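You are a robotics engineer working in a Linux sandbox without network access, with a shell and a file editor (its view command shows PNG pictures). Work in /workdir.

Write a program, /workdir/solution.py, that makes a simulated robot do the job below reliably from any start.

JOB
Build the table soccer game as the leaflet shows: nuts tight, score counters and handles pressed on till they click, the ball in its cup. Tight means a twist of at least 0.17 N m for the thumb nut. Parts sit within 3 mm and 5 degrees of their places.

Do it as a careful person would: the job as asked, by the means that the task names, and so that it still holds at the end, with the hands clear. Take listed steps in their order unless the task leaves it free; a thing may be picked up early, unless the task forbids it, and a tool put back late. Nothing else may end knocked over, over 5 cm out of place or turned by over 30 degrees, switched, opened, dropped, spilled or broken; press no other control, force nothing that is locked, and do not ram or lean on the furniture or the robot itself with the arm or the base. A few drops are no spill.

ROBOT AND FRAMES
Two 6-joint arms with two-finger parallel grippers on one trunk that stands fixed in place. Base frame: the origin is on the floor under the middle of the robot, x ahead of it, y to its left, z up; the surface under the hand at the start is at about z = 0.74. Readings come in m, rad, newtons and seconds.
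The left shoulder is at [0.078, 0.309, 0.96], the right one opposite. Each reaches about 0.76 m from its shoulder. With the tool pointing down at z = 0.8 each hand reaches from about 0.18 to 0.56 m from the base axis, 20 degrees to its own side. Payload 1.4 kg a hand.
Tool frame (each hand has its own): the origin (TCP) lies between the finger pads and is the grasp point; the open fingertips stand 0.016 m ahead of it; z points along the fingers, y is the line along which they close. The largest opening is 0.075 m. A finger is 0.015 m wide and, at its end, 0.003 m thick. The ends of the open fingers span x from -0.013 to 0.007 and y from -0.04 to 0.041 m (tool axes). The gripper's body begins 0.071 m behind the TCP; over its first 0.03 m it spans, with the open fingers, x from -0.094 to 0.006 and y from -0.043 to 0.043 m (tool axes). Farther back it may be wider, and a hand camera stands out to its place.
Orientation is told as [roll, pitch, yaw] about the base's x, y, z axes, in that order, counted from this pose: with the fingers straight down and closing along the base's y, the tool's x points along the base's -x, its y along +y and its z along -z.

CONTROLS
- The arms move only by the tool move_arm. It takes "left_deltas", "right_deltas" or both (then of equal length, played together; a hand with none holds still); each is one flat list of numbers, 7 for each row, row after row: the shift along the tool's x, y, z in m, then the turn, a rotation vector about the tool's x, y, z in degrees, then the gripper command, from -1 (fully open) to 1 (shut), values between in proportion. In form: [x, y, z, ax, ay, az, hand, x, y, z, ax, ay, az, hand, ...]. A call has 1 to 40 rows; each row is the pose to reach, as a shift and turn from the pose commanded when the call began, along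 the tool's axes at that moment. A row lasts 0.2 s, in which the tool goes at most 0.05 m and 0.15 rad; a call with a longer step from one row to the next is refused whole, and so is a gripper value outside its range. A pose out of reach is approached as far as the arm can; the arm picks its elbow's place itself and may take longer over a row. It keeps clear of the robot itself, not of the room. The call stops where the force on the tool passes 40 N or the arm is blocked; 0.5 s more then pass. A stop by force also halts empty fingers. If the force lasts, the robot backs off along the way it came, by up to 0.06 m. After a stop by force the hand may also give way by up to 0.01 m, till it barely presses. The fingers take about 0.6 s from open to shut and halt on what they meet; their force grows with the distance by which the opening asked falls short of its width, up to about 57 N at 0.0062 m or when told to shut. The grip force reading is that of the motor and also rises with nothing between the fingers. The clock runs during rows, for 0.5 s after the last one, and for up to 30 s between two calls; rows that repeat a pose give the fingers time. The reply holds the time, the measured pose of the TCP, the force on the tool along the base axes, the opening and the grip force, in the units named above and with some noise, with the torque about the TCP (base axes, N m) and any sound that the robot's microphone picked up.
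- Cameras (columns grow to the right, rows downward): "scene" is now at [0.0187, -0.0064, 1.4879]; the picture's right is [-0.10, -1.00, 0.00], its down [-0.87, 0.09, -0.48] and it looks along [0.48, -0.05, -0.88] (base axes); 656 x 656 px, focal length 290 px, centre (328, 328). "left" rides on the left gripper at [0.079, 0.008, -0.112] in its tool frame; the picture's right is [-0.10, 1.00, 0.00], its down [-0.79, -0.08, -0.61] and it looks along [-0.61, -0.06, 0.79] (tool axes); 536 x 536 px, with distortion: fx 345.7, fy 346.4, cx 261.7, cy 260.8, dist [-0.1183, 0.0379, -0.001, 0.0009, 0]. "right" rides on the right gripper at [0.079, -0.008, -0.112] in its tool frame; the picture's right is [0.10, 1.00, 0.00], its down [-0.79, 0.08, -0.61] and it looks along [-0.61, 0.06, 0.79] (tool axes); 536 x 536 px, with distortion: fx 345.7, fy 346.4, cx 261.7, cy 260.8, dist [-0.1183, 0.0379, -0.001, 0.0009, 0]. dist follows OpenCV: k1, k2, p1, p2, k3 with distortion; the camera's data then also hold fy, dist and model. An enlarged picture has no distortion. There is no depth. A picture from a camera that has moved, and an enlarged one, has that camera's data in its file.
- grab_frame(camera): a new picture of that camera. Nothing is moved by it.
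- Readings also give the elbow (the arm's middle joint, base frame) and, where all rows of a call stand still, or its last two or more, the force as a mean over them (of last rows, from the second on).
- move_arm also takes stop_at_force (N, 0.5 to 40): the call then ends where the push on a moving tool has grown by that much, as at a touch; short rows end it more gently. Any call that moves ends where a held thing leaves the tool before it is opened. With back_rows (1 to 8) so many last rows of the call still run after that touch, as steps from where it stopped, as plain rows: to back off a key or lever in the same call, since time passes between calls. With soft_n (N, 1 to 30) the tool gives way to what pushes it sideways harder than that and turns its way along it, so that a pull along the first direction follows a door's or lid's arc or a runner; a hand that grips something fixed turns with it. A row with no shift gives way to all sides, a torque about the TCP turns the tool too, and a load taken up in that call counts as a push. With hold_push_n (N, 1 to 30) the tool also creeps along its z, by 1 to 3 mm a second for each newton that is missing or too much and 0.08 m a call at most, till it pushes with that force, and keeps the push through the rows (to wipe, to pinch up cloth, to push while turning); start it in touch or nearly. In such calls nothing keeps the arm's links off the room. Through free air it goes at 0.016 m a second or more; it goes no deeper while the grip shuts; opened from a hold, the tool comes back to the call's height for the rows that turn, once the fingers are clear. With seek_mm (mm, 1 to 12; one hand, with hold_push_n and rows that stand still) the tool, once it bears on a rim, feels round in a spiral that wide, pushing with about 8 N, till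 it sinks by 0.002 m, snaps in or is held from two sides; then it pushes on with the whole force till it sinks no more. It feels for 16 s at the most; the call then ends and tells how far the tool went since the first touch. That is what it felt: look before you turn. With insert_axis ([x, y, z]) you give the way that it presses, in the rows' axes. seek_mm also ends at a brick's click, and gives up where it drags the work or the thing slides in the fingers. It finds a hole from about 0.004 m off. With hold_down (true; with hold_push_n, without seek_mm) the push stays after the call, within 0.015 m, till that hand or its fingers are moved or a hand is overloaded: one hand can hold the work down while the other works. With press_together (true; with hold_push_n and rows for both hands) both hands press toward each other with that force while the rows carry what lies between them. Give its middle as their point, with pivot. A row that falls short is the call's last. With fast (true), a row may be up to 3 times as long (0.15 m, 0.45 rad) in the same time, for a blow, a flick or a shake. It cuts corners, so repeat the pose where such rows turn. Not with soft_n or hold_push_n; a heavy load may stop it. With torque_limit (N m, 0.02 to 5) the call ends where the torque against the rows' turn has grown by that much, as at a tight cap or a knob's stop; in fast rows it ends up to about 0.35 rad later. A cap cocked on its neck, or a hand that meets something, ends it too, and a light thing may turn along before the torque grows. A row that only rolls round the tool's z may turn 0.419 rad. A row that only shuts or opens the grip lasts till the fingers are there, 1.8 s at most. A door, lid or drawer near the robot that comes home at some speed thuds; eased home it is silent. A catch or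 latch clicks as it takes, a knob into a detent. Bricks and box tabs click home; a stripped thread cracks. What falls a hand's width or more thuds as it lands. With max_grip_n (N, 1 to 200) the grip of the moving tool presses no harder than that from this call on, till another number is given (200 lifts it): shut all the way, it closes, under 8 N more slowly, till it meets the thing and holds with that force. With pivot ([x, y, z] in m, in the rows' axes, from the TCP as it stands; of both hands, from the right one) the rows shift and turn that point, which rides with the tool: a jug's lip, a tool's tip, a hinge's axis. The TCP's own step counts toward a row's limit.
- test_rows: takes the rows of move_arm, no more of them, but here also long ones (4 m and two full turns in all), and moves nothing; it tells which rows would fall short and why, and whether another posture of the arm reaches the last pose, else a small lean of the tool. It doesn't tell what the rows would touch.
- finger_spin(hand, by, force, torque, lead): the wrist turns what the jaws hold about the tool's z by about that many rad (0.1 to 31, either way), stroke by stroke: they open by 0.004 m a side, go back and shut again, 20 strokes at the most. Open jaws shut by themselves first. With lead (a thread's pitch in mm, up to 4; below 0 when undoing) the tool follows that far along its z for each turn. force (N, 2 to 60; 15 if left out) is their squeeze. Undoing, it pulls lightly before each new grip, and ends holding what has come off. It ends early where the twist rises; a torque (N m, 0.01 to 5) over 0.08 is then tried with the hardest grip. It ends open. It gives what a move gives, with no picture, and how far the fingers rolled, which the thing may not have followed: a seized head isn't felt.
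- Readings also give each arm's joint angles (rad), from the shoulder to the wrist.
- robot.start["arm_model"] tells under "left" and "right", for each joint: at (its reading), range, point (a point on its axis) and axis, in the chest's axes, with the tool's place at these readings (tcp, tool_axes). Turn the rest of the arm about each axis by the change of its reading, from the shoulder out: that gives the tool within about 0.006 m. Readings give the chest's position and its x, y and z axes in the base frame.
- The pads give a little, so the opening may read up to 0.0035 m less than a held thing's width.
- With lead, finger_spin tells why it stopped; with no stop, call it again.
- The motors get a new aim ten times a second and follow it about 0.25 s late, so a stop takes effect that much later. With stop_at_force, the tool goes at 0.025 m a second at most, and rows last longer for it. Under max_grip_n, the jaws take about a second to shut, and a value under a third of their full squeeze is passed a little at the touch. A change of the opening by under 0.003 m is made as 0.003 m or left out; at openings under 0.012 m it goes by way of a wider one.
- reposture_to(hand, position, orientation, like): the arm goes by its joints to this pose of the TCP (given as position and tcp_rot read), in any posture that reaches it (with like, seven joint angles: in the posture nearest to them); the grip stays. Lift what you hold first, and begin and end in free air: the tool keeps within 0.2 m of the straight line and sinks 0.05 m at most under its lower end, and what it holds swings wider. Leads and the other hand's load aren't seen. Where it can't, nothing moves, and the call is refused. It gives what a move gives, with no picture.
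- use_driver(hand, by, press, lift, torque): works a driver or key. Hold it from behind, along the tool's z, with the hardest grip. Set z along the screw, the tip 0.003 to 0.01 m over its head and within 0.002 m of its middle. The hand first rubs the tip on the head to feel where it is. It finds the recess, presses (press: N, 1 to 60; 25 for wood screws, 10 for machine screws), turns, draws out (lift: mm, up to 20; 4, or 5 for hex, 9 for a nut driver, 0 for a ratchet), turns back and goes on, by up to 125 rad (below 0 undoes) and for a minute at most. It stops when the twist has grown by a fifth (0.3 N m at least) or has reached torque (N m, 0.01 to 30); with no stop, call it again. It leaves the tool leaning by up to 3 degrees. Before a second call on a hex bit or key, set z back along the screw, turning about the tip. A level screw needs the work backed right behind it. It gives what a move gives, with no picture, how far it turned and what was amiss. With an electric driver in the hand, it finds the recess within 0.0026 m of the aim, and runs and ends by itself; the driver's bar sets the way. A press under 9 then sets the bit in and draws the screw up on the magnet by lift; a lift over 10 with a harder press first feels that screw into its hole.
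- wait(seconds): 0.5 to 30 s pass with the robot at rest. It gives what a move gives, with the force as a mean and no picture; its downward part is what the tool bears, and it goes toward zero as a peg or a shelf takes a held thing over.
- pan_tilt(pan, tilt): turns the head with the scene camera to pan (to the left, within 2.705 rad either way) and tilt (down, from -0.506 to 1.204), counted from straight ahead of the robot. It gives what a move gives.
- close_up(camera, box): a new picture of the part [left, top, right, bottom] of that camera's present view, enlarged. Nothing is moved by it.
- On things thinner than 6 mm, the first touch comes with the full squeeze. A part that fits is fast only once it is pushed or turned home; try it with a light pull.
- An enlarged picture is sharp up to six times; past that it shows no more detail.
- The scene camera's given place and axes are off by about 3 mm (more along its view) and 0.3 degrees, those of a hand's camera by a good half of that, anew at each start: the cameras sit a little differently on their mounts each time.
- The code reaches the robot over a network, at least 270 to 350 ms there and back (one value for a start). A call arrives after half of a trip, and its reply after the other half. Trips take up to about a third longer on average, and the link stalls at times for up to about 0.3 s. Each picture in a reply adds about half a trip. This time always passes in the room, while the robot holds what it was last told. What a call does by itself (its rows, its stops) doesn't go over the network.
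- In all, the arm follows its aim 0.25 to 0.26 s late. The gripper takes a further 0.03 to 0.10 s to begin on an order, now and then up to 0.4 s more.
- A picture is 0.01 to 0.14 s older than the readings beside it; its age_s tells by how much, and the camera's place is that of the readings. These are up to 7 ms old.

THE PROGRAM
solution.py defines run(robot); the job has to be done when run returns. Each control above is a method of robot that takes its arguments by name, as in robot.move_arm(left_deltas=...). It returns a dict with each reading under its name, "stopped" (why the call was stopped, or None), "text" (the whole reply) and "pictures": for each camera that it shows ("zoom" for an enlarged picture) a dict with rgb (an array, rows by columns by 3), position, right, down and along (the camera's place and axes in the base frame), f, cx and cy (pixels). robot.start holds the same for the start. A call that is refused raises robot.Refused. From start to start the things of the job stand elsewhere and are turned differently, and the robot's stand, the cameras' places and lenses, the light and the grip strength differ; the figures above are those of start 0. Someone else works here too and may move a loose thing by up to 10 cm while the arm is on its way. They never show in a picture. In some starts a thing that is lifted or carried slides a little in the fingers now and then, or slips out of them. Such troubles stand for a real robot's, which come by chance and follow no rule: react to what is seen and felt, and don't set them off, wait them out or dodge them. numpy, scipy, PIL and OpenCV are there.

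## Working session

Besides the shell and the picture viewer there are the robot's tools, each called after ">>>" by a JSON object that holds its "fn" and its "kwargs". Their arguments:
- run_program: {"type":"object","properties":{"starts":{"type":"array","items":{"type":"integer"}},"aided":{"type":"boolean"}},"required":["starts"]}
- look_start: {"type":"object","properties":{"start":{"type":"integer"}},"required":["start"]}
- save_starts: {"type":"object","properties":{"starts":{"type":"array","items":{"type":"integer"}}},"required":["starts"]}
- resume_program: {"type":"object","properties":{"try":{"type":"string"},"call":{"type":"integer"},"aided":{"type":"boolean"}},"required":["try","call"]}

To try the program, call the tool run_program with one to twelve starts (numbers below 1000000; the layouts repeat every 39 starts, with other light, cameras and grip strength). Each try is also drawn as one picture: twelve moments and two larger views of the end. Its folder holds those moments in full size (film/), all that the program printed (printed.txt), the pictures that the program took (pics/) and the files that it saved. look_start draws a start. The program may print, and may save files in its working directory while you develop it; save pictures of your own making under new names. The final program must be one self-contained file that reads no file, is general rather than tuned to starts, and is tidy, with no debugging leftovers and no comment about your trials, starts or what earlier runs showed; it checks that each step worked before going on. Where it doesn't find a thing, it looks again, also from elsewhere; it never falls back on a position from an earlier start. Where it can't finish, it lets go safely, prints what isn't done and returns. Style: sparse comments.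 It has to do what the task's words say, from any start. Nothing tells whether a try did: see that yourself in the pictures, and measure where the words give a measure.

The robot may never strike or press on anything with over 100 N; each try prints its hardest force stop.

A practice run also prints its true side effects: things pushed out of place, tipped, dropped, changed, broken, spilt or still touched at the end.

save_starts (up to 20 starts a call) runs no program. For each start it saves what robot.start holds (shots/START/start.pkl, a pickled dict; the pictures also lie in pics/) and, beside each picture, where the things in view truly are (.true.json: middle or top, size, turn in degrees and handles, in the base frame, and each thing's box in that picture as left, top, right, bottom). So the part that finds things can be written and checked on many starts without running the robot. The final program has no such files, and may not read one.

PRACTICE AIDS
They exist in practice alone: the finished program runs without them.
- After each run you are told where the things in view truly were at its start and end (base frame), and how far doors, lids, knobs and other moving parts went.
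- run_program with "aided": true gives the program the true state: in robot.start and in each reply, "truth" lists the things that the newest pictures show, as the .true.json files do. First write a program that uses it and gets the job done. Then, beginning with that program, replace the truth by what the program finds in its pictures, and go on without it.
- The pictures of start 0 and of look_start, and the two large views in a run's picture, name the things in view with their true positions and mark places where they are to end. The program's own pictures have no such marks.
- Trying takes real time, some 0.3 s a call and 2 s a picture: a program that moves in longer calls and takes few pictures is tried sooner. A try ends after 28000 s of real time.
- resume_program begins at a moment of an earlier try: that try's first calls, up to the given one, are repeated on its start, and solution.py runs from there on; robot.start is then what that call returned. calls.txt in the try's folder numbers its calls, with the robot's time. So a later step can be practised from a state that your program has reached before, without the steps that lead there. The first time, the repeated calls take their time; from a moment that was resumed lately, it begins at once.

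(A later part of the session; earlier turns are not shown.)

```bash
cd /workdir/src; cat j_hands.py
```

```text
# ---------------------------------------------------------------- handling things

def hollow(kind, view, T, end, others):
    """Whether the goal's side or the handle's end that faces the camera is the open one; None if it is hidden."""
    if kind is GOAL:
        P = np.array([(15 * end, y, z) for y in range(-16, 17, 2) for z in range(-18, -3)])
    else:
        P = lathe([(31 * end, r) for r in (1, 1.7, 2.4, 3, 5.5, 6.2, 7)], axis=1).reshape(-1, 3)
    P = put(T, P * MM)
    if view.shows(P, others).mean() < 0.9:
        return None
    rg, gb, light = ratios(view.sample(view.pixels(P)))
    if kind is GOAL:
        return np.median(rg + gb) > 0.2 * np.percentile(light, 90) / np.percentile(light, 20)
    return np.percentile(light[:64], 20) < 0.68 * np.median(light[64:])


class Hands(Scene):
    """Finding, taking, carrying and setting down."""

    def taken(self, *but):
        return footprint(self.bodies(*but)) | ~self.table | (self.heights > 0)

    def measure(self, thing, views, spread, T=None):
        """Fits a thing's pose. Its apparent size, which blur and shadows falsify, counts for little."""
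        T = thing.pose if T is None else T
        ray = T[:3, :3].T @ (T[:3, 3] - views[0].pose[:3, 3]) * 0.35 * MM / thing.kind.radius
        wide = spread + np.pad(np.outer(ray, ray), (0, 3))
        others = self.bodies(thing)
        found = fit(views, thing.body, T, wide, others, thing.kind.tint, 0.4)
        likeness, found.shown = views[0].likeness(thing.kind, found.pose, others)
        edges, found.score = found.score, np.sqrt(found.score * min(likeness / 0.7, 1))
        found.pose = nudge(T, spread @ np.linalg.solve(wide, gap(T, found.pose)))
        log("  fit", thing.kind.name, mmd(gap(T, found.pose)), round(found.score, 2), '=', round(edges, 2), round(likeness, 2), round(found.count))
        return found

    def check(self, thing, views):
        """Whether a thing at rest shows about where it should; its pose is then corrected."""
        racked = thing.kind in RODS and thing.base is not None and thing.pose[2, 2] > 0.7
        for mm in (2.5, 8):
            spread = resting(thing.pose, mm, mm * (thing.kind.yaws > 1) * min(0.04 / thing.kind.radius, 1), 1.2)
            found = self.measure(thing, views, spread + racked * loose(0, [0, 2 * mm, 0]))
            if found.score > max(0.58 - 0.08 * thing.doubts, 0.42):
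                roll = gap(thing.pose, found.pose)[4] * racked
                thing.move(nudge(found.pose, [0, 0, 0, 0, -roll, 0]), thing.base)
                return True
        return False

    def hunt(self, kind, around):
        """Searches ever farther from a point for a thing of this kind that is not yet known."""
        for radius in (0.05, 0.14, 0.3, 1.5):
            wanted = (norm(CELLS - around[:2], axis=2) < radius) & (distance_from(self.table) < 0.02) & (REACH < 0.8)
            bases = [(base, floors) for base, floors in ((self.case, (0.015, 0.025, 0.06, 0.07)), (self.rack, (0.01, 0.05)))
                     if (wanted & footprint([(base.body, base.pose)])).any()]
            views = []
            for arm in self.nearest(around):
                for view in self.sweep(arm, wanted, 10, views, 0.25 if radius < 0.1 else 0.31):
                    views.append(view)
                    for base, floors in [(None, (0.0,)), *bases]:
                        for thing in self.collect(Chart(views[-3:], self.bodies(), base), {kind: 1}, floors=floors):
                            if base is None or self.locate(thing):
                                return thing
                            self.things.remove(thing)
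        raise Trouble(f"a {kind.name} was not found")

    def locate(self, thing):
        """Measures from two sides a thing that may lie at any height and slant. False if it does not show."""
        views = self.overlook(thing.pose[:3, 3], 0.24, 2)
        found = self.measure(thing, views, resting(thing.pose, 6, 4 * (thing.kind.yaws > 1), 8, 8))
        if found.score > 0.5:
            thing.move(found.pose, thing.base)
        return found.score > 0.5

    def recover(self, thing):
        """Forgets a thing that is not where it was thought to be, and finds it again."""
        if thing is not self.case and not thing.fast:
            self.things.remove(thing)
            self.hunt(thing.kind, thing.pose[:3, 3]).doubts = thing.doubts + 1

    def find_case(self):
        case = self.case
        for distance in (0.3, 0.4, 0.45):
            views = self.overlook(case.pose[:3, 3], distance)
            best = self.measure(case, views, resting(case.pose, 8, 4))
            if best.score < 0.72:
                best = max(best, find_landmark(views[0], CASE), key=lambda found: found.score)
            if best.score > 0.55:
                return case.move(CASE.settled(best.pose))
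        raise Trouble("the case was not found")

    def face(self, thing):
        """Looks from the side to learn which way round a goal or a handle lies."""
        axis, middle, room = int(thing.kind is HANDLE), thing.pose[:3, 3], self.room()
        yaws = np.degrees(np.arctan2(*thing.pose[1::-1, axis])) + np.array([0, -20, 20, -40, 40])
        offers = [(arm, T) for distance in (0.22, 0.3) for arm in self.nearest(middle)
                  for T in arm.viewpoints(middle, distance, (45, 55), np.r_[yaws, yaws + 180])]
        offers = ((arm, T) for arm, T in offers if room.around(hand_at(75), T) > 0.015 and self.headroom(T, hand_at(75).corners) > -0.07)
        for arm, T in itertools.islice(offers, 0, 30, 5):
            arm.opening = OPEN
            self.travel(arm, T)
            view = self.look(arm, thing.box(0.015))
            if not self.check(thing, [view]):
                break
            end = np.sign(put(inv(thing.pose), view.pose[:3, 3])[axis])
            opened = hollow(thing.kind, view, thing.pose, end, self.bodies(thing))
            log("  face", thing.kind.name, end, opened)
            if opened is not None:
                thing.move(thing.pose @ frame(R=HALF["z"]) if opened == (end > 0) else thing.pose, thing.base)
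                thing.faced = True
                return
        self.recover(thing)

    def take(self, thing, hop):
        """Grips a thing. False if it lay elsewhere than thought, so that the grip has to be chosen anew."""
        arm, planned = hop.arm, thing.pose
        arm.opening = OPEN
        self.travel(arm, arm.lifted(planned @ hop.grasp, 0.06))
        if not self.check(thing, [self.look(arm, thing.box(0.02))]):
            self.misses.append(planned @ hop.grasp)
            self.recover(thing)
            return False
        if norm(thing.box() - put(planned, put(inv(thing.pose), thing.box())), axis=1).max() > 0.008:
            return False
        arm.opening = hop.openings[0]
        play, rise = (arm.opening - hop.width) / 2, put(thing.pose, thing.body.corners)[:, 2].max() + 0.003
        rise = max(rise - put(thing.pose @ hop.grasp, hand_at(75).corners)[:, 2].min(), 0.008)
        arm.glide(arm.lifted(thing.pose @ hop.grasp, rise + 0.009), 0.7, rest=0)
        bias = np.zeros(3)
        for _ in range(6):
            W = shifted(thing.pose @ hop.grasp, Z * rise)
            arm.peck(shifted(W, -bias), -Z)
            bias += 0.8 * (arm.pose - W)[:3, 3]
            self.check(thing, [self.look(arm, thing.box(0.01))])
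            miss = gap(shifted(thing.pose @ hop.grasp, Z * rise), arm.pose)
            log("  hover", mmd(miss))
            if abs(miss[1]) < max(play - 0.002, 0.0008) and norm(miss[[0, 2]]) < 0.004:
                break
        W = thing.pose @ hop.grasp
        arm.peck(shifted(W, Z * rise - bias), -Z, rise)
        log("  at grasp", mmd(gap(W, arm.pose)))
        if arm.pose[2, 3] - W[2, 3] < 0.004:
            arm.shut(max_grip_n=thing.kind.squeeze)
            log("  width", arm.width * 1000, hop.width * 1000, mmd(gap(W, arm.pose)))
            if hop.width - 0.005 < arm.width < hop.width + 0.0035:
                slid = gap(np.eye(4), inv(arm.pose) @ W) * [1, 0, 1, 0, 1, 0]
                thing.move(arm.pose @ nudge(np.eye(4), slid) @ inv(hop.grasp), arm)
                thing.gripped, thing.doubts = thing.local, 0
                return True
        thing.doubts += 1
        self.misses.append(W)
        self.let_go(arm, hop.openings[0])
        return False

    def let_go(self, arm, opening):
        arm.relax()
        arm.grip(opening)
        arm.glide(arm.lifted(arm.pose, 0.035), 0.4, rest=0)

    def feel(self, thing, views):
        """Measures how a thing sits in the hand."""
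        arm = thing.base
        pinch = inv(thing.gripped) @ frame(PAD)
        J = np.kron(np.eye(2), pinch[:3, :3])
        J[:3, 3:] = np.cross(np.eye(3), pinch[:3, 3]) @ pinch[:3, :3]
        near, far = (J @ loose([mm, 1, mm], [0.7, degrees, 1]) @ J.T for mm, degrees in ((1.5, 1.5), (5, 6)))
        found = self.measure(thing, views, near, arm.pose @ thing.gripped)
        if found.score < 0.7:
            slipped = self.measure(thing, views, far)
            if slipped.score > found.score + 0.06:
                found, thing.gripped = slipped, inv(arm.pose) @ slipped.pose
        if found.score > 0.45:
            thing.move(found.pose, arm)

    def lay(self, thing, pose, opening):
        arm = thing.base
        self.travel(arm, arm.lifted(pose @ inv(thing.local), 0.02))
        if arm.width < 0.002:
            raise Trouble(f"the {thing.kind.name} was dropped")
        self.feel(thing, [self.look(arm, thing.box(0.005))])
        arm.glide(shifted(pose @ inv(thing.local), -Z * 0.003), 0.25, free=False)
        log("  laid", mmd(gap(pose, thing.pose)))
        thing.move(thing.kind.settled(thing.pose))
        self.let_go(arm, opening)

    def put_down(self, thing):
        """Lays the thing in a hand on a free spot nearby, as low as the fingers allow."""
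        arm, room = thing.base, self.room(thing)
        placed, _, costs = free_spots(thing.kind, self.taken(thing))
        rises = np.maximum(-underside(placed @ inv(thing.local), arm.hand), 0)
        placed[:, 2, 3] += rises
        W = placed @ inv(thing.local)
        costs = costs + tilt_of(W) / 20 + 3 * norm((W - arm.pose)[:, :3, 3], axis=1) + 300 * rises
        for i in np.argsort(costs):
            if arm.slack(W[i]) > 0.05 and roomy(arm.side, W[i]):
                opening = widest(room, W[i], arm.width)[0]
                if opening:
                    return self.lay(thing, placed[i], opening)
        raise Trouble(f"there is no room for the {thing.kind.name}")

    def regroup(self):
        """Frees the hands after a mishap, and looks for what may have moved."""
        for arm in self.arms:
            if self.load(arm) is None and self.headroom(arm.pose, arm.hand.corners) < -0.01:
                self.let_go(arm, arm.opening)
        for arm in self.arms:
            thing = self.load(arm)
            if thing and arm.holding():
                self.put_down(thing)
            elif thing:
                self.recover(thing)
        for thing in self.things:
            thing.doubts = min(thing.doubts, 3)
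        self.find_case()

    def haul(self, arm, poses, force):
        """Drags what the hand bears on; what the load holds back is added to the commands."""
        arm.ramp(arm.aim + arm.effort(arm.q, force))
        for T in poses:
            if not arm.ramp(arm.reading_for(T) + arm.aim - arm.q, 3):
                break
        arm.relax()

    def fetch(self, thing):
        """Drags a thing that no hand can grip where it lies."""
        fixed = footprint([(t.body, t.pose) for t in self.things if t.kind in (CASE, RACK, RING)]) | (distance_from(self.table) > 0.02)
        plan = tow(self.arms, self.room(thing), thing, fixed, self.taken(thing))
        if plan is None:
            return False
        (arm, W, shift), planned = plan, thing.pose
        log("tow", thing.kind.name, arm.side, W[:3, 3] * 1000, tilt_of(W).round(), shift * 1000)
        arm.opening = 0
        self.travel(arm, arm.lifted(W, 0.03))
        self.check(thing, [self.look(arm, thing.box(0.02))])
        W = shifted(W, (thing.pose - planned)[:3, 3])
        arm.glide(shifted(W, -Z * MM), 0.2, free=False)
        aims = arm.bear(arm.line(W, shifted(W, shift), 0.2), 2 * unit(shift) - 5 * Z)
        arm.ramp(aims[0], 6)
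        arm.send(aims + aims[-1:])
        log("  towed", mmd(gap(shifted(W, shift), arm.pose)))
        thing.move(shifted(thing.pose, (arm.pose - W)[:3, 3] * [1, 1, 0]))
        self.let_go(arm, 0)
        self.recover(thing)
        return True

    # ------------------------------------------------------------ fitting parts into the case

    def sight(self, arm, thing):
        """Measures the case, and a thing in the hand, in the same pictures."""
        views = [self.look(arm), self.look(arm, thing.box(0.02))]
        for mm in (1.5, 8):
            found = self.measure(self.case, views, loose(mm, [0.4, 0.4, mm / 3]))
            if found.score > 0.72:
                self.case.move(found.pose)
                break
        if found.score < 0.4 and found.shown > 0.25:
            raise Trouble("the case is not where it was")
        if thing.base is arm and arm.width > 0.002:
            self.feel(thing, views[::-1])
        return views

    def enter(self, thing, seat, local):
        """Lines the thing in the hand up with a seat, and pecks at it till it has found its way in."""
        def peck(aside, depth):
            W = shifted(self.case.pose @ local, aside) @ inv(thing.local)
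            arm.peck(shifted(W, -bias), way, depth)
            miss = (arm.pose - W)[:3, 3]
            bias[:] += 0.3 * (miss - way * (miss @ way)) if depth else 0.7 * miss
            self.sight(arm, thing)
            off = (thing.pose - self.case.pose @ local)[:3, 3]
            log("  peck", round(depth * 1000), "sunk", round((off @ way + seat.depth) * 1000, 1), "track", miss * 1000, "off", mmd(gap(self.case.pose @ local, thing.pose)))
            return off @ way + seat.depth, norm((off - way * (off @ way)) @ (self.case.pose @ seat.local)[:3, :3] / seat.leeway[:3] / MM)

        arm, bias, way = thing.base, np.zeros(3), self.case.pose[:3, :3] @ seat.way
        self.sight(arm, thing)
        for _ in range(3):
            if arm.width < 0.002 or peck(-way * (seat.depth + 0.003), 0)[1] < 0.8:
                break
        for attempt in range(14):
            if arm.width < 0.002:
                return False
            aside = MM * np.sqrt(max(attempt - 2, 0)) * 0.9 * turn(way * 2.4 * attempt) @ self.case.pose[:3, 0]
            sunk, astray = peck(aside - way * seat.depth, seat.catch + 0.004)
            if sunk > seat.catch and astray < (2 if seat.depth else 0.8):
                return True
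        return False

    def slide(self, thing, seat, local):
        """Slides the thing in the hand on to its place, and shakes it where it sticks. False if it stays stuck."""
        arm, bias, way = thing.base, np.zeros(3), self.case.pose[:3, :3] @ seat.way
        for attempt in range(6):
            miss = (thing.pose - self.case.pose @ local)[:3, 3]
            log("  slide", round(-miss @ way * 1000, 1), mmd(gap(self.case.pose @ local, thing.pose)))
            home = -miss @ way < seat.spare + 0.0003 * (attempt - 1)
            if home or attempt == 5 or arm.width < 0.002:
                return home
            bias += 0.7 * (miss - way * (miss @ way)) * (attempt > 0)
            W = self.case.pose @ local @ inv(thing.local)
            aims = arm.leading(arm.line(arm.pose, shifted(W, -bias), 0.12))
            push = arm.effort(arm.q, way * (attempt + 1) * (0.7 - 0.6 * way[2]))
            shake = [RUN_UP * 0.3 * attempt * np.array([1, 0, 0, 0, 1, 1]) * s for s in (1, 1, -1, -1, 1, 1, -1, -1, 0) if attempt > 1]
            arm.send(aims + [aims[-1] + push + s for s in shake + [0, 0]])
            if (W - arm.pose)[:3, 3] @ way > seat.spare:
                self.sight(arm, thing)

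    def press(self, loads, limit):
        """Pushes ever harder with each arm along its way, up to a limit. True once something clicks."""
        starts, first = {arm: arm.pose for arm in loads}, next(iter(loads))
        clicks = first.clicks
        for force in np.r_[1, 2, 4, np.arange(6, limit, 3), limit, limit]:
            moved = np.array([(arm.pose - starts[arm])[:3, 3] for arm in loads])
            ways = np.array(list(loads.values()))
            if first.clicks > clicks or norm(np.cross(moved, ways), axis=1).max() > 0.012 or norm(moved, axis=1).max() > 0.03:
                break
            closed = np.mean(np.sum(moved * ways, 1))
            postures = {arm: arm.reading_for(shifted(starts[arm], way * closed)) for arm, way in loads.items()}
            aims = {arm: q + arm.effort(q, loads[arm] * force) for arm, q in postures.items()}
            rows = 2 + int(max(np.abs(aim - arm.aim).max() for arm, aim in aims.items()) / 0.03)
            if not drive({arm: [*np.linspace(arm.aim, aim, rows + 1)[1:], aim] for arm, aim in aims.items()}):
                break
            log("  press", round(force, 1), [((arm.pose - starts[arm])[:3, 3] * 1000, arm.reply[arm.side + "_contact_force"]) for arm in loads])
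        else:
            if first.clicks == clicks and len(loads) == 1 and limit < 30:
                first.send([first.aim] * 15, hold_push_n=30)
                first.anchor()
        drive({arm: list(np.linspace(arm.aim, arm.q, 7)[1:]) for arm in loads})
        return first.clicks > clicks
```

```bash
cd /workdir/src; cat k_job.py
```

```text
# ---------------------------------------------------------------- the job

class Seat:
    """A part's place in the case, and how far (mm and degrees) the part may be off it.

    The part slides in along the way by the depth; it has entered from the catch on, and may be let go the spare
    short of its place or at one of the offsets. The hand leans no more than the lean there.
    """

    def __init__(self, name, kind, place, yaw, travel, leeway, way=-Z, lean=35, offsets=()):
        self.name, self.kind, self.way, self.lean = name, kind, way, lean
        (self.depth, self.catch, self.spare), self.leeway = np.array(travel) * MM, np.array(leeway, float)
        self.local = frame(np.array(place) * MM + Z * FEET * MM, turn(Z * rad(yaw)))
        offsets = [np.eye(4), *offsets]
        self.ends = np.array([self.local @ D @ S for D in offsets for S in kind.twins])
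        self.costs = np.repeat([norm(D[:3, 3]) / 0.003 + norm(rotvec(D[:3, :3])) for D in offsets], len(kind.twins))
        self.standoff = self.depth + (0.037 if kind is HANDLE else 0.01)
        self.thing, self.done, self.shunned = None, False, []

    def fitting(self, arms, T):
        """The ends with the case at a pose, and what it costs to lean, come up to them and press with each grip."""
        ends, way = T @ self.ends, T[:3, :3] @ self.way
        W = np.tile(ends[:, None] @ self.kind.grasps, (1, len(arms), 1, 1))
        costs = self.costs[:, None] + np.where(tilt_of(W) > self.lean, np.inf, (tilt_of(W) / 35) ** 2)
        costs += efforts(arms, self.kind, frame(-way * self.standoff) @ ends)
        for end, grip in np.argwhere(np.isfinite(costs) & (self.kind in COUNTERS)):
            costs[end, grip] += max(32 - arms[grip // len(self.kind.grasps)].strength(W[end, grip], way), 0) / 8
        return ends, costs

    def strain(self, T):
        """How badly the case stands for this seat at each of these poses."""
        P, (x, y), yaw = T[:, :3] @ self.local[:, 3], T[:, :2, 3].T, np.arctan2(T[:, 1, 0], T[:, 0, 0])
        skew, ahead = wrap(2 * yaw) / 2, T[:, 0, 0] > 0
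        if self.kind is HANDLE:
            cost = ((P[:, 0] - 0.375) / 0.115) ** 6 + ((y + 0.04) / 0.04) ** 2 + (skew / rad(3.5) + 0.2) ** 2
        elif self.kind is BALL:
            cost = ((x - np.where(ahead, 0.46, 0.35)) / 0.02) ** 2 + ((y + np.where(ahead, 0.03, 0.24)) / 0.04) ** 2 + (skew / rad(10) - 1.2) ** 2
        elif self.kind in RODS:
            bearing = np.arctan2(*(P - BASE["right"]).T[1::-1])
            cost = stretch(T[:, :3, 3], "left", 0.6) + stretch(P, "right", 0.53) + ((skew - bearing) / rad(22)) ** 4
        else:
            cost = np.minimum(*(stretch(P, side, 0.53 if self.kind is RAIL else 0.5) for side in BASE))
        return cost + sum(4 * np.exp(-np.sum((T - S)[:, :2, 3] ** 2, 1) / 0.02 ** 2 - (wrap(yaw - yaw_of(S)) / 0.15) ** 2) for S in self.shunned)


def stretch(P, side, far):
    """How awkward it is for an arm to work at these points."""
    r = norm(P[:, :2] - BASE[side][:2], axis=1)
    return np.exp((r - far) / 0.008) + np.exp((0.19 - r) / 0.01) + np.exp((0.246 - P[:, 0]) / 0.005)


def slot(kind, x, yaw):
    """A rod's place; one picked up lying on its side goes in with its men's feet toward the middle."""
    rolled = frame(R=turn(Y * np.pi / 2 * np.sign(x) * np.cos(rad(yaw))))
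    return Seat(kind.name, kind, (x, 0, 50), yaw, (7, 4.5, 2.6), (2.5, 15, 2.5, 2, 60, 2), lean=46, offsets=[rolled])


def handle_seat(rod):
    """The handle's place with the rod pushed to its stop."""
    x, outward = rod.local[0, 3] / MM, round(rod.local[1, 1])
    seat = Seat(f"handle of the {rod.name}", HANDLE, (x, 146 * outward, 50), 90 - 90 * outward, (20.5, 4, 2), (3, 6, 3, 5, 60, 5), -Y * outward, 10)
    seat.rod = rod
    return seat


def between(A, B, t):
    return frame(A[:3, 3] + t * (B[:3, 3] - A[:3, 3]), A[:3, :3] @ turn(t * rotvec(A[:3, :3].T @ B[:3, :3])))


class Job(Hands):
    def __init__(self, robot):
        super().__init__(robot)
        goals = [Seat("goal", GOAL, (x, 0, 30), yaw, (44, 3.5, 1.5), (3, 2.5, 2.5, 4, 4, 4)) for x, yaw in ((-154.3, 180), (154.3, 0))]
        reds, blues = [slot(RODS[2], -100, 0), slot(RODS[3], 34, 0)], [slot(RODS[0], -34, 180), slot(RODS[1], 100, 180)]
        rails = [Seat("side rail", RAIL, (0, y, 60), 0, (24, 4, 1.5), (2.5, 2.5, 2.5, 5, 1, 1)) for y in (89, -89)]
        nuts = [Seat("thumb nut", NUT, (x, y, 78), 0, (6, 2.8, 2.6), (2.5, 2.5, 4, 8, 8, 360)) for x in (-132, 132) for y in (89, -89)]
        counters = [Seat(kind.name, kind, (x, 0, 55.5), 0, (7, 2.5, 3.5), (2.5, 2.5, 2.5, 3, 5, 3), lean=16) for kind, x in zip(COUNTERS, (-144, 144))]
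        cup = Seat("ball", BALL, (*CUP, 43.5), 0, (0, -1.5, 3), (3, 3, 4, 360, 360, 360), lean=50, offsets=[frame(Z * h * MM) for h in (4, 8, 12, 16)])
        self.steps = [goals, reds, blues, rails, nuts, counters, [handle_seat(rod) for rod in reds + blues], [cup]]

    def seats(self):
        return [seat for step in self.steps for seat in step]

    def loose_parts(self, kind=None):
        seated = [seat.thing for seat in self.seats()]
        return [t for t in self.things if t not in seated and t.kind in (*LOOSE, *RODS) and kind in (None, t.kind)]

    def build(self):
        self.survey()
        checkpoint(self, True)
        for step in self.steps:
            self.work_through(step)

    def work_through(self, step):
        """Fills a step's seats: of two slots the farther first, else the one that is handiest as the case stands."""
        def urgency(seat):
            if seat.kind in RODS:
                return -put(self.case.pose, seat.local[:3, 3])[0]
            return seat.strain(self.case.pose[None])[0]

        while not all(seat.done for seat in step):
            self.complete(min((seat for seat in step if not seat.done), key=urgency))

    def complete(self, seat):
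        for attempt in range(7):
            try:
                if attempt:
                    self.regroup()
                if attempt in (2, 4):
                    seat.shunned.append(self.case.pose)
                self.bring_case(seat)
                if seat.thing is None:
                    self.mount(seat)
                if seat.kind is NUT:
                    self.screw(seat)
                if seat.kind is HANDLE:
                    self.clamp(seat)
                    self.centre(seat)
                seat.done = True
                log("DONE", seat.name)
                checkpoint(self)
                return
            except Trouble as trouble:
                log("TROUBLE", trouble)
                print(f"{seat.name}: {trouble}")
        raise Trouble(f"the {seat.name} could not be fitted")

    # ------------------------------------------------------------ moving the case

    def barred(self, T):
        """The cells that must be free for the case, with all that is on it, to be dragged to a pose and used there."""
        parts = [self.case] + [seat.thing for seat in self.seats() if seat.thing]
        parts = [(part.body, inv(self.case.pose) @ part.pose) for part in parts]
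        swept = footprint([(body, between(self.case.pose, T, t) @ local) for body, local in parts for t in np.linspace(0, 1, 9)])
        return (distance_from(swept) < 0.01) | (distance_from(footprint([(CASE.body, T)])) < 0.02)

    def in_the_way(self, barred):
        return [t for t in [*self.loose_parts(), self.rack] if t.base is None and barred[cells(put(t.pose, t.body.p))].any()]

    def choose_stand(self, seat):
        """Where the case should stand for a seat, and if it can for later ones: on the table, with little to clear away."""
        start, inland = self.case.pose, distance_from(self.table)
        T = np.array([flat(0, 0, yaw + np.pi * (start[0, 0] < 0)) for yaw in rad(range(-30, 43, 3))])
        T = np.tile(T, (GROUND[84:184:2, 152:320:4, 0].size, 1, 1, 1))
        T[..., :3, 3] = GROUND[84:184:2, 152:320:4].reshape(-1, 1, 3)
        T = T.reshape(-1, 4, 4)
        costs = seat.strain(T) + sum(np.minimum(other.strain(T) / 1.5, 1) ** 2 for other in self.seats() if not other.done and other is not seat)
        feet = np.c_[box(-130, 130, -75, 75, 0, 0)[0] * MM, np.ones(4)]
        costs += (np.max([inland[cells(T @ foot)] for foot in feet], 0) / 0.01) ** 2 + 0.5 * (inland[cells(T @ seat.local[:, 3])] > 0)
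        costs += 2 * norm((T - start)[:, :2, 3], axis=1) + 0.6 * norm((T - start)[:, :2, 0], axis=1)
        best = np.inf, start
        order = np.argsort(costs)
        for i in np.r_[order[:100], order[100:1000:5], order[1000:10000:30]]:
            if costs[i] < best[0]:
                clearing = sum({RING: 30, RACK: 100, RAIL: 1.5, BALL: 1.2}.get(t.kind, 0.7) for t in self.in_the_way(self.barred(T[i])))
                best = min(best, (costs[i] + clearing, T[i]), key=lambda offer: offer[0])
        log("stand", seat.name, round(best[0], 1), best[1][:2, 3] * 1000, round(np.degrees(yaw_of(best[1]))), seat.strain(np.array([start, best[1]])))
        return best[1]

    def bring_case(self, seat):
        case = self.case
        if seat.strain(case.pose[None])[0] < 1.5:
            return
        stand = self.choose_stand(seat)
        for _ in range(5):
            off, (now, then) = gap(stand, case.pose), seat.strain(np.array([case.pose, stand]))
            if now < then + 1 or norm(off[:2]) + 0.15 * abs(off[5]) < 0.005:
                return
            self.clear(self.barred(stand))
            riders = [seat.thing for seat in self.seats()]
            hop = route(self.arms, self.room(case), case, (stand[None], [0]), there=self.room(case, *riders))
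            if hop is None:
                raise Trouble("the case cannot be gripped")
            if self.take(case, hop):
                start, off = case.pose, gap(case.pose, stand)
                steps = int(norm(off[:2]) / 0.015 + abs(off[5]) / 0.06) + 1
                poses = [shifted(between(start, stand, min(t / steps, 1)), Z * MM) @ inv(case.local) for t in range(1, steps + 3)]
                self.haul(hop.arm, poses, 3 * unit((poses[0] - hop.arm.pose)[:3, 3]))
                case.move(CASE.settled(case.pose))
                self.let_go(hop.arm, hop.openings[1])
            self.find_case()
            log("case off", mmd(gap(stand, case.pose)))

    def removal(self, thing, barred=False):
        """A carry that takes a thing to a free spot, if there is one."""
        placed, _, costs = free_spots(thing.kind, self.taken(thing) | barred)
        return route(self.arms, self.room(thing), thing, (placed, costs + 4 * norm(placed[:, :3, 3] - BASE["right"], axis=1)))

    def clear(self, barred):
        for _ in range(30):
            in_way = [thing for thing in self.in_the_way(barred) if thing.kind not in (RING, RACK)]
            if not in_way:
                return
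            for thing in in_way:
                hop = self.removal(thing, barred)
                if hop:
                    if self.take(thing, hop):
                        self.lay(thing, hop.pose, hop.openings[1])
                    break
            else:
                if not any(self.fetch(thing) for thing in in_way):
                    break
        raise Trouble("the way for the case could not be cleared")

    # ------------------------------------------------------------ putting parts in their places

    def stopovers(self, thing):
        """Where a thing may be set down on its way: a rod in the empty slots, the rest on the table."""
        if thing.kind not in RODS:
            return [], free_spots(thing.kind, self.taken(thing))
        used = [t.local[0, 3] / MM for t in self.things if t.kind in RODS and t.base is self.case and t is not thing]
        slots = [slot(thing.kind, x, yaw) for x in SLOTS for yaw in (0, 180) if all(abs(x - u) > 10 for u in used)]
        slots, placed, costs = zip(*((seat, *end) for seat in slots for end in zip(*seat.fitting(self.arms, self.case.pose))))
        return slots, (np.array(placed), self.case.pose @ np.array([seat.local for seat in slots]), np.array(costs) + 1)

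    def mount(self, seat):
        """Brings a part of the right kind to its seat, in as many carries as it takes."""
        for _ in range(16):
            parts = [thing for thing in self.loose_parts(seat.kind) if thing.doubts < 5]
            parts, offers = parts or [self.hunt(seat.kind, self.case.pose[:3, 3])], []
            for thing in parts:
                slots, stops = self.stopovers(thing)
                hop = route(self.arms, self.room(thing), thing, seat.fitting(self.arms, CASE.settled(self.case.pose)), stops)
                if hop:
                    offers.append((hop, thing, slots))
            if not offers:
                if not any(thing.base is None and not self.removal(thing) and self.fetch(thing) for thing in parts):
                    seat.shunned.append(self.case.pose)
                    raise Trouble("it cannot be brought to its place")
                continue
            hop, thing, slots = min(offers, key=lambda offer: offer[0].cost + offer[1].doubts)
            if not thing.faced:
                self.face(thing)
            elif not self.take(thing, hop):
                continue
            elif hop.stop < 0:
                if self.insert(thing, seat, hop):
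                    seat.thing = thing
                    return
            elif slots:
                self.insert(thing, slots[hop.stop], hop)
            else:
                self.lay(thing, hop.pose, hop.openings[1])
        raise Trouble("it does not stay in its place")

    def insert(self, thing, seat, hop):
        """Puts the thing in the hand into a seat and lets go. True if it then shows there."""
        arm, way = hop.arm, self.case.pose[:3, :3] @ seat.way
        local = min(seat.ends, key=lambda local: norm(gap(self.case.pose @ local, hop.pose)))
        before = shifted(self.case.pose @ local @ inv(thing.local), -way * (seat.standoff + 0.002))
        self.travel(arm, arm.lifted(before, 0))
        home = self.enter(thing, seat, local) and self.slide(thing, seat, local)
        if home and seat.kind in COUNTERS:
            home = thing.fast = self.press({arm: way}, min(arm.strength(arm.pose, way), 36))
        if not home and arm.holding():
            self.misses.append(hop.pose @ hop.grasp)
            arm.glide(arm.lifted(before, 0), 0.3)
            raise Trouble("it did not go in")
        thing.move(thing.pose, self.case)
        self.let_go(arm, hop.openings[1])
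        if self.seated(thing, seat, self.sight(arm, thing)) or thing.fast or self.inspect(thing, seat):
            return thing.fast or seat.kind not in COUNTERS
        if not self.locate(thing):
            self.recover(thing)
        return False

    def seated(self, thing, seat, views):
        """Measures a part that should lie in a seat, and tells whether it does."""
        local = min((seat.local @ S for S in seat.kind.twins), key=lambda local: norm(gap(self.case.pose @ local, thing.pose)))
        spread = np.minimum(seat.leeway, 12) * 0.6
        found, *wider = (self.measure(thing, views[::-1], loose(k * spread[:3], k * spread[3:]), self.case.pose @ local) for k in (1, 3))
        found = max(found, *wider, key=lambda fit: fit.score + 0.06 * (fit is found))
        thing.move(found.pose, self.case)
        off = gap(local, thing.local)
        log("seated", seat.name, mmd(off), round(found.score, 2))
        return found.score > 0.45 and np.all(np.abs(np.r_[off[:3] / MM, np.degrees(off[3:])]) < seat.leeway)

    def inspect(self, thing, seat):
        """Looks at a seat from above."""
        arm = self.overlook(put(self.case.pose, seat.local[:3, 3]), 0.27)[0].arm
        return self.seated(thing, seat, self.sight(arm, thing))

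    # ------------------------------------------------------------ nuts and handles

    def screw(self, seat):
        """Turns a nut down stroke by stroke, till the wrist lags by the twist that it meets."""
        nut, home = seat.thing, shifted(seat.local, -Z * 0.006)
        arm, poses = stroke(self.arms, self.room(nut), put(self.case.pose, home[:3, 3]))
        if arm is None:
            raise Trouble("it cannot be turned")
        log("stroke", arm.side, len(poses) * 6, tilt_of(poses[0]).round())
        height, squeeze, lags, first = (nut.local - home)[2, 3], 36, [0.8], 0
        arm.opening = 0.042
        self.travel(arm, arm.lifted(frame(nut.pose[:3, 3]) @ poses[0], 0.025))
        for count in range(45):
            W = frame(put(self.case.pose, home[:3, 3] + Z * np.clip(height, 0, 0.006))) @ poses
            path = np.array([arm.reading_for(T) for T in W])
            at = norm(path - arm.q, axis=1).argmin()
            if count:
                arm.follow(arm.paced([arm.q, *path[np.linspace(at, first, abs(at - first) + 1).round().astype(int)]], 2.4), fast=True)
            else:
                arm.glide(W[0], 0.25)
            miss = gap(W[first], arm.pose)
            arm.shut(max_grip_n=squeeze)
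            width, lag = arm.width, None
            if 0.02 < width < 0.028:
                aims = arm.bear(arm.paced(list(path[first:]), 1.6), -2 * Z)
                if arm.send(aims + aims[-1:] * 2, fast=True):
                    lag = np.degrees(arm.q - arm.aim)[5]
            arm.relax()
            arm.grip(0.042)
            slipped = not arm.exact
            if slipped:
                arm.anchor()
            found = self.measure(nut, self.sight(arm, nut)[::-1], loose([1, 1, 2], [1, 1, 0]), self.case.pose @ shifted(home, Z * height))
            nut.move(found.pose, self.case)
            height = (nut.local - home)[2, 3]
            twist = 0 if lag is None else rad(lag - min(np.median(lags), 1.2)) * STIFFNESS[5]
            log("  stroke", count, "miss", miss[:3] * 1000, "width %.1f lag %.2f twist %.2f squeeze %d height %.1f score %.2f" % (width * 1000, lag or -9, twist, squeeze, height * 1000, found.score))
            if found.score < 0.4 and lag is None:
                seat.thing = None
                raise Trouble("it came off")
            if twist > 0.26 and height < 0.0025:
                return
            if twist > 0.12 or slipped:
                squeeze, first = min(squeeze + 7, 57), max(len(poses) - 13, 0)
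            elif lag is not None:
                lags.append(lag)
                first = 0
        raise Trouble("it does not get tight")

    def clamp(self, seat):
        """Squeezes a handle onto its rod between the shut fingers of both hands."""
        if seat.thing.fast:
            return
        rod, x, outward = seat.rod.thing, seat.local[0, 3], -seat.way[1]
        rod.move(self.case.pose @ shifted(seat.rod.local, seat.way * 0.012), self.case)
        faces = [((x, -0.098 * outward, 0.0645), -seat.way), (put(seat.thing.local, Y * 0.031), seat.way)]
        loads, limit, room = {}, 38, self.room()
        for point, way in faces:
            way = self.case.pose[:3, :3] @ way
            arm = self.left if way[1] < 0 else self.right
            T, force = poke(arm, room, put(self.case.pose, point), way)
            if T is None:
                raise Trouble("it cannot be pressed")
            local, bias = inv(self.case.pose) @ T, np.zeros(3)
            arm.opening = 0
            self.travel(arm, shifted(T, -0.02 * way), alone=not loads)
            self.sight(arm, seat.thing)
            for _ in range(5):
                T = shifted(self.case.pose @ local, -0.003 * way)
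                arm.peck(shifted(T, -bias), way)
                miss = (arm.pose - T)[:3, 3]
                bias += 0.8 * miss
                log("  poke", arm.side, round(force), miss * 1000)
                if norm(miss) < 0.002:
                    break
            loads[arm], limit = way, min(limit, force)
        seat.thing.fast = self.press(loads, limit)
        for arm, way in loads.items():
            arm.glide(shifted(arm.pose, -0.015 * way), 0.4, rest=0)
        if not seat.thing.fast:
            raise Trouble("it did not click")

    def centre(self, seat):
        """Draws a rod back to the middle by its handle, which also shows that the handle holds."""
        handle, rod = seat.thing, seat.rod.thing
        for _ in range(5):
            handle.move(rod.pose @ frame(Y * 0.1575), rod)
            if abs(rod.local[1, 3]) < 0.002:
                return
            shift = -rod.local[1, 3] * self.case.pose[:3, 1]
            hop = route(self.arms, self.room(handle), handle, (shifted(handle.pose, shift)[None], [0]))
            if hop and self.take(handle, hop):
                hop.arm.glide(shifted(hop.arm.pose, shift), 0.1, free=False)
                handle.move(handle.pose, self.case)
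                self.let_go(hop.arm, hop.openings[1])
            self.inspect(rod, seat.rod)

    def finish(self):
        """Sets down what the hands hold, and takes them out of the way."""
        for arm in sorted(self.arms, key=lambda arm: self.load(arm) is None):
            try:
                if self.load(arm) and arm.holding():
                    self.put_down(self.load(arm))
            except Trouble:
                arm.glide(shifted(arm.pose, Z * (TABLE - self.load(arm).box()[:, 2].min())), 0.3, stop_at_force=8)
            if self.load(arm):
                self.things.remove(self.load(arm))
            try:
                self.let_go(arm, arm.opening or OPEN)
                self.park(arm)
            except Trouble as trouble:
                print(f"The {arm.side} arm could not be parked: {trouble}")


def run(robot):
    job = Job(robot)
    try:
        job.build()
    except Trouble as trouble:
        print(f"Stopped, as {trouble}.")
    job.finish()
    missing = [seat.name for seat in job.seats() if not seat.done]
    print("Not done: " + ", ".join(missing) if missing else "The game is built.")
```

```bash
cd /workdir/src; cat i_plan.py
```

```text
# ---------------------------------------------------------------- choosing grips and stopovers

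class Hop:
    """One carry: the hand, its pose on the thing, the openings at either end, and where the thing goes.

    stop counts among the stopovers and is negative at the end of the way; cost is that of the whole way.
    """

    def __init__(self, arm, grasp, width, openings, pose, stop, cost):
        self.arm, self.grasp, self.width, self.openings = arm, grasp, width, openings
        self.pose, self.stop, self.cost = pose, stop, cost


def tilt_of(T):
    return np.degrees(np.arccos(np.clip(-T[..., 2, 2], -1, 1)))


def efforts(arms, kind, poses):
    """For each pose of a thing, and each arm and grip in turn: how awkward that is, or inf."""
    costs = np.full((len(poses), len(arms), len(kind.grasps)), np.inf, np.float32)
    lowest = np.array([put(G, hand_at(round(width / MM) + 6).corners) for G, width in zip(kind.grasps, kind.widths)])
    attitudes, group = np.unique(np.round(poses[:, 2], 4) + 0.0, axis=0, return_inverse=True)
    for k, up in enumerate(attitudes):
        askew = np.abs(kind.grasps[:, :3, 1] @ up[:3])
        usable = np.flatnonzero((askew < 0.3) & ((lowest @ up[:3]).min(1) + up[3] > TABLE + 1.2 * MM))
        rows = np.flatnonzero(group.ravel() == k)
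        for part in np.array_split(rows, 1 + len(rows) * len(usable) // 30000):
            W = poses[part, None] @ kind.grasps[usable]
            for a, arm in enumerate(arms):
                slack = arm.slack(W)
                cost = kind.costs[usable] + 40 * askew[usable] ** 2 + (tilt_of(W) / 35) ** 2 + 1.2 * np.exp(-np.maximum(slack, 0) / 0.07)
                costs[part[:, None], a, usable] = np.where((slack > 0.035) & roomy(arm.side, W), cost, np.inf)
    return costs.reshape(len(poses), -1)


def widest(room, W, width):
    """The opening with which the hand fits round a thing here, and what the lack of space and earlier misses cost."""
    misses = sum(norm(W[:3, 3] - M[:3, 3]) < 0.025 and norm(W[:3, :3] - M[:3, :3]) < 0.4 for M in room.misses)
    for margin, cost in ((16, 0), (10, 0.4), (6, 1)):
        opening = min(round(width / MM) + margin, 75)
        clear = room.around(hand_at(opening), W)
        if clear > 1.5 * MM:
            return opening * MM, cost + 0.5 * (clear < 4 * MM) + 1.2 * misses
    return None, np.inf


def route(arms, room, thing, ends, stops=None, there=None):
    """The first carry on the easiest way to one of the ends, or None.

    ends: poses and their costs. stops: poses to set it down in on the way, those it then lies in, and their costs.
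    Costs are given for each pose, or for each pose and grip. there: the room at the ends, if it differs.
    """
    kind, count = thing.kind, len(ends[0])
    stops = stops or (np.zeros((0, 4, 4)), np.zeros((0, 4, 4)), np.zeros(0))
    start = thing.pose if thing.base else kind.settled(thing.pose)
    places = np.r_[[start], stops[1]], np.r_[ends[0], stops[0]]
    take, give = costs = [efforts(arms, kind, poses) for poses in places]
    give.T[:, :count] += np.transpose(ends[1])
    give.T[:, count:] += np.transpose(stops[2])
    finals, openings = places[1][:count, None] @ kind.grasps, {}
    for _ in range(1000):
        value = np.r_[np.zeros(count), np.full(len(stops[2]), np.inf)].astype(np.float32)
        for _ in range(5 if len(stops[2]) else 1):
            onward = give + value[:, None]
            total = take + onward.min(0) + 2
            value[count:] = total[1:].min(1)
        if np.isinf(total[0].min()):
            return None
        chain, at = [], 0
        while not chain or at > 0:
            grip = total[at].argmin()
            to = onward[:, grip].argmin()
            chain += [(0, at, grip), (1, to, grip)]
            at = to - count + 1
        worse = 0
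        for key in chain:
            if key not in openings:
                side, node, grip = key
                g = grip % len(kind.grasps)
                W = places[side][node] @ kind.grasps[g]
                opening, extra = widest(side and there or room, W, kind.widths[g])
                alike = np.argwhere(np.abs(finals - W).max((2, 3)) < 1e-6) if side and node < count else [(node, g)]
                for (n, g), a in itertools.product(alike, range(len(arms))):
                    openings[side, n, a * len(kind.grasps) + g] = opening
                    costs[side][n, a * len(kind.grasps) + g] += extra
                worse += extra
        if not worse:
            _, to, grip = chain[1]
            a, g = divmod(grip, len(kind.grasps))
            log("route", kind.name, len(chain) // 2, "hops", round(float(total[0].min()), 1), arms[a].side, len(openings), "checks", places[1][to][:2, 3] * 1000,
                "tilts", tilt_of(start @ kind.grasps[g]).round(), tilt_of(places[1][to] @ kind.grasps[g]).round())
            return Hop(arms[a], kind.grasps[g], kind.widths[g], [openings[key] for key in chain[:2]], places[1][to], to - count, total[0].min())


def free_spots(kind, taken):
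    """Ways to set a thing down clear of the taken cells: as placed, as it then lies, and how cramped."""
    space, rng = distance_from(taken), np.random.default_rng(0)
    P = GROUND[48:190:6, 70:440:6].reshape(-1, 3)
    P = P[space[cells(P)] > 0.015]
    outline = kind.body.p[::max(len(kind.body.p) // 60, 1)]
    placed = np.array([flat(0, 0, rad(yaw), 0) @ poise for yaw in range(0, 360, 15) for poise in kind.poises])
    lying = np.array([shifted(kind.settled(T), -Z * TABLE) for T in placed])
    way, at = rng.integers(len(placed), size=20000), rng.integers(len(P), size=20000)
    clear = space[cells(np.array([put(T, outline) for T in lying])[way] + P[at, None])].min(1)
    best = np.argsort(-np.minimum(clear, 0.04) - 0.025 * rng.random(len(clear)))[:160000 // len(kind.grasps)]
    best = best[clear[best] > 0.012]
    placed, lying = placed[way[best]], lying[way[best]]
    placed[:, :3, 3] += P[at[best]]
    lying[:, :3, 3] += P[at[best]]
    return placed, lying, np.maximum(0.04 - clear[best], 0) * 40 + 3 * norm(placed[:, 2, :3] - lying[:, 2, :3], axis=1)


def touching(point, way, attitudes):
    """The poses, with these attitudes, in which the tip of the shut fingers meets a face that looks against the way."""
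    corners = box(-12, 2, -3, 3, 16, 16)[0] * MM @ np.transpose(attitudes, (0, 2, 1))
    depths = corners @ way
    deepest = depths.max(1, keepdims=True)
    weights = np.exp((depths - deepest) / 0.002)
    contact = np.sum(corners * weights[..., None], 1) / weights.sum(1, keepdims=True)
    poses = np.tile(np.eye(4), (len(attitudes), 1, 1))
    poses[:, :3, :3], poses[:, :3, 3] = attitudes, point - contact - way * (deepest - contact @ way[:, None])
    return poses


def leaning(toward, swings, tilts):
    """Attitudes of the tool that point down and toward a level direction, at every roll."""
    return [turn(Z * swing) @ turn(np.cross(toward, Z) * tilt) @ turn(Z * roll) @ DOWN
            for tilt in rad(tilts) for swing in rad(swings) for roll in rad(range(0, 360, 15))]


def underside(poses, body):
    return (poses[..., 2, :3] @ body.corners.T).min(-1) + poses[..., 2, 3] - TABLE


def poke(arm, room, point, way):
    """The pose in which shut fingers can push hardest on a face that looks against the way, and how hard."""
    hand = hand_at(0)
    if abs(way[2]) > 0.5:
        attitudes = leaning(X, range(0, 360, 60), (1, 8, 15))
    else:
        attitudes = leaning(way, (-25, -12, 0, 12, 25), (42, 50, 58, 66, 75))
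    poses = touching(point, way, attitudes)
    poses = poses[(arm.slack(poses) > 0.08) & roomy(arm.side, poses) & (underside(poses, hand) > 0.02)]
    for force, T in sorted(((arm.strength(T, way), T) for T in poses), key=lambda offer: -offer[0] - 5 * (offer[1][:3, 2] @ way)):
        back = shifted(T, -0.02 * way)
        if arm.slack(back) > 0.05 and min(room.around(hand, shifted(T, -0.004 * way)), room.around(hand, back)) > 0.0025:
            return T, force
    return None, 0.0


def stroke(arms, room, centre):
    """The arm that can turn a nut farthest clockwise in one grip, and its poses about the nut's middle."""
    best = 1, None, None
    for arm, tilt in itertools.product(arms, (0, -7, 7, -14, 14, 21)):
        grasp = grasps((0, 0, 0), Y, 24.6, 2.5, tilts=[tilt])[0][0]
        poses = np.array([frame(R=turn(-Z * a)) @ grasp for a in rad(range(0, 360, 6))])
        W = frame(centre) @ poses
        fine = (arm.slack(W) > 0.06) & roomy(arm.side, W)
        if rad(6 * fine.sum() - 2 * abs(tilt)) > best[0]:
            fine[fine] = [room.around(hand_at(42), T) > 0.002 for T in W[fine]]
            order = np.roll(np.arange(len(fine)), -fine.argmin())
            for run in np.split(order, np.flatnonzero(~fine[order])):
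                best = max(best, (rad(6 * len(run) - 2 * abs(tilt)), arm, poses[run[1:]]), key=lambda offer: offer[0])
    return best[1:]


def tow(arms, room, thing, fixed, taken):
    """A way to drag a thing under shut fingers to where it is easier to grip: the arm, its pose and the shift.

    The thing keeps off the fixed cells, and if it can off the taken ones.
    """
    kind, T, hand = thing.kind, thing.kind.settled(thing.pose), hand_at(0)
    shifts = np.array([turn(Z * a)[:, 0] * far for a in rad(range(0, 360, 12)) for far in np.arange(0.03, 0.22, 0.02)])
    ends = np.array([shifted(T, d) for d in shifts])
    swept = cells(put(T, kind.body.p[::max(len(kind.body.p) // 80, 1)]) + np.linspace(0.15, 1, 12)[:, None, None, None] * shifts[:, None])
    clear = distance_from(taken)[swept].min(2)
    beyond = np.maximum(REACH[cells(ends[:, :3, 3])] - 0.52, 0)
    costs = np.minimum(efforts(arms, kind, ends).min(1), 5) + 15 * beyond + 6 * norm(shifts, axis=1)
    costs += 50 * np.maximum(0.03 - clear[-1], 0) + 6 * np.mean(clear < 0.004, 0) + 100 * fixed[swept].any((0, 2))
    long = kind.body.high * np.eye(3)[kind.body.high.argmax()]
    middle = put(T, (kind.body.low + kind.body.high) / 2)
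    middle[2] = put(T, kind.body.corners)[:, 2].max()
    offers = []
    for arm, share in itertools.product(arms, (0, -0.4, 0.4, -0.8, 0.8) if long.max() > 0.025 else (0,)):
        point = middle + T[:3, :3] @ long * share * [1, 1, 0]
        poses = touching(point, -Z, leaning(unit((point - BASE[arm.side]) * [1, 1, 0]), (-30, -15, 0, 15, 30), range(15, 68, 6)))
        for W in poses[(arm.slack(poses) > 0.03) & (underside(poses, hand) > middle[2] - TABLE - 0.003)]:
            offers.append((1.5 * abs(share) + tilt_of(W) / 40 + 0.03 / arm.slack(W), arm, W))
    offers = (offer for offer in sorted(offers, key=lambda offer: offer[0]) if room.around(hand, offer[2]) > 0.004)
    best = 50, None
    for extra, arm, W in itertools.islice(offers, 60):
        for i in np.argsort(costs)[:40]:
            end = shifted(W, shifts[i])
            if costs[i] + extra < best[0] and arm.slack(end) > 0.05 and roomy(arm.side, end) and all(
                    room.around(hand, shifted(W, shifts[i] * t)) > 0.003 for t in (1, 0.75, 0.5, 0.25)):
                best = costs[i] + extra, (arm, W, shifts[i])
    return best[1]
```

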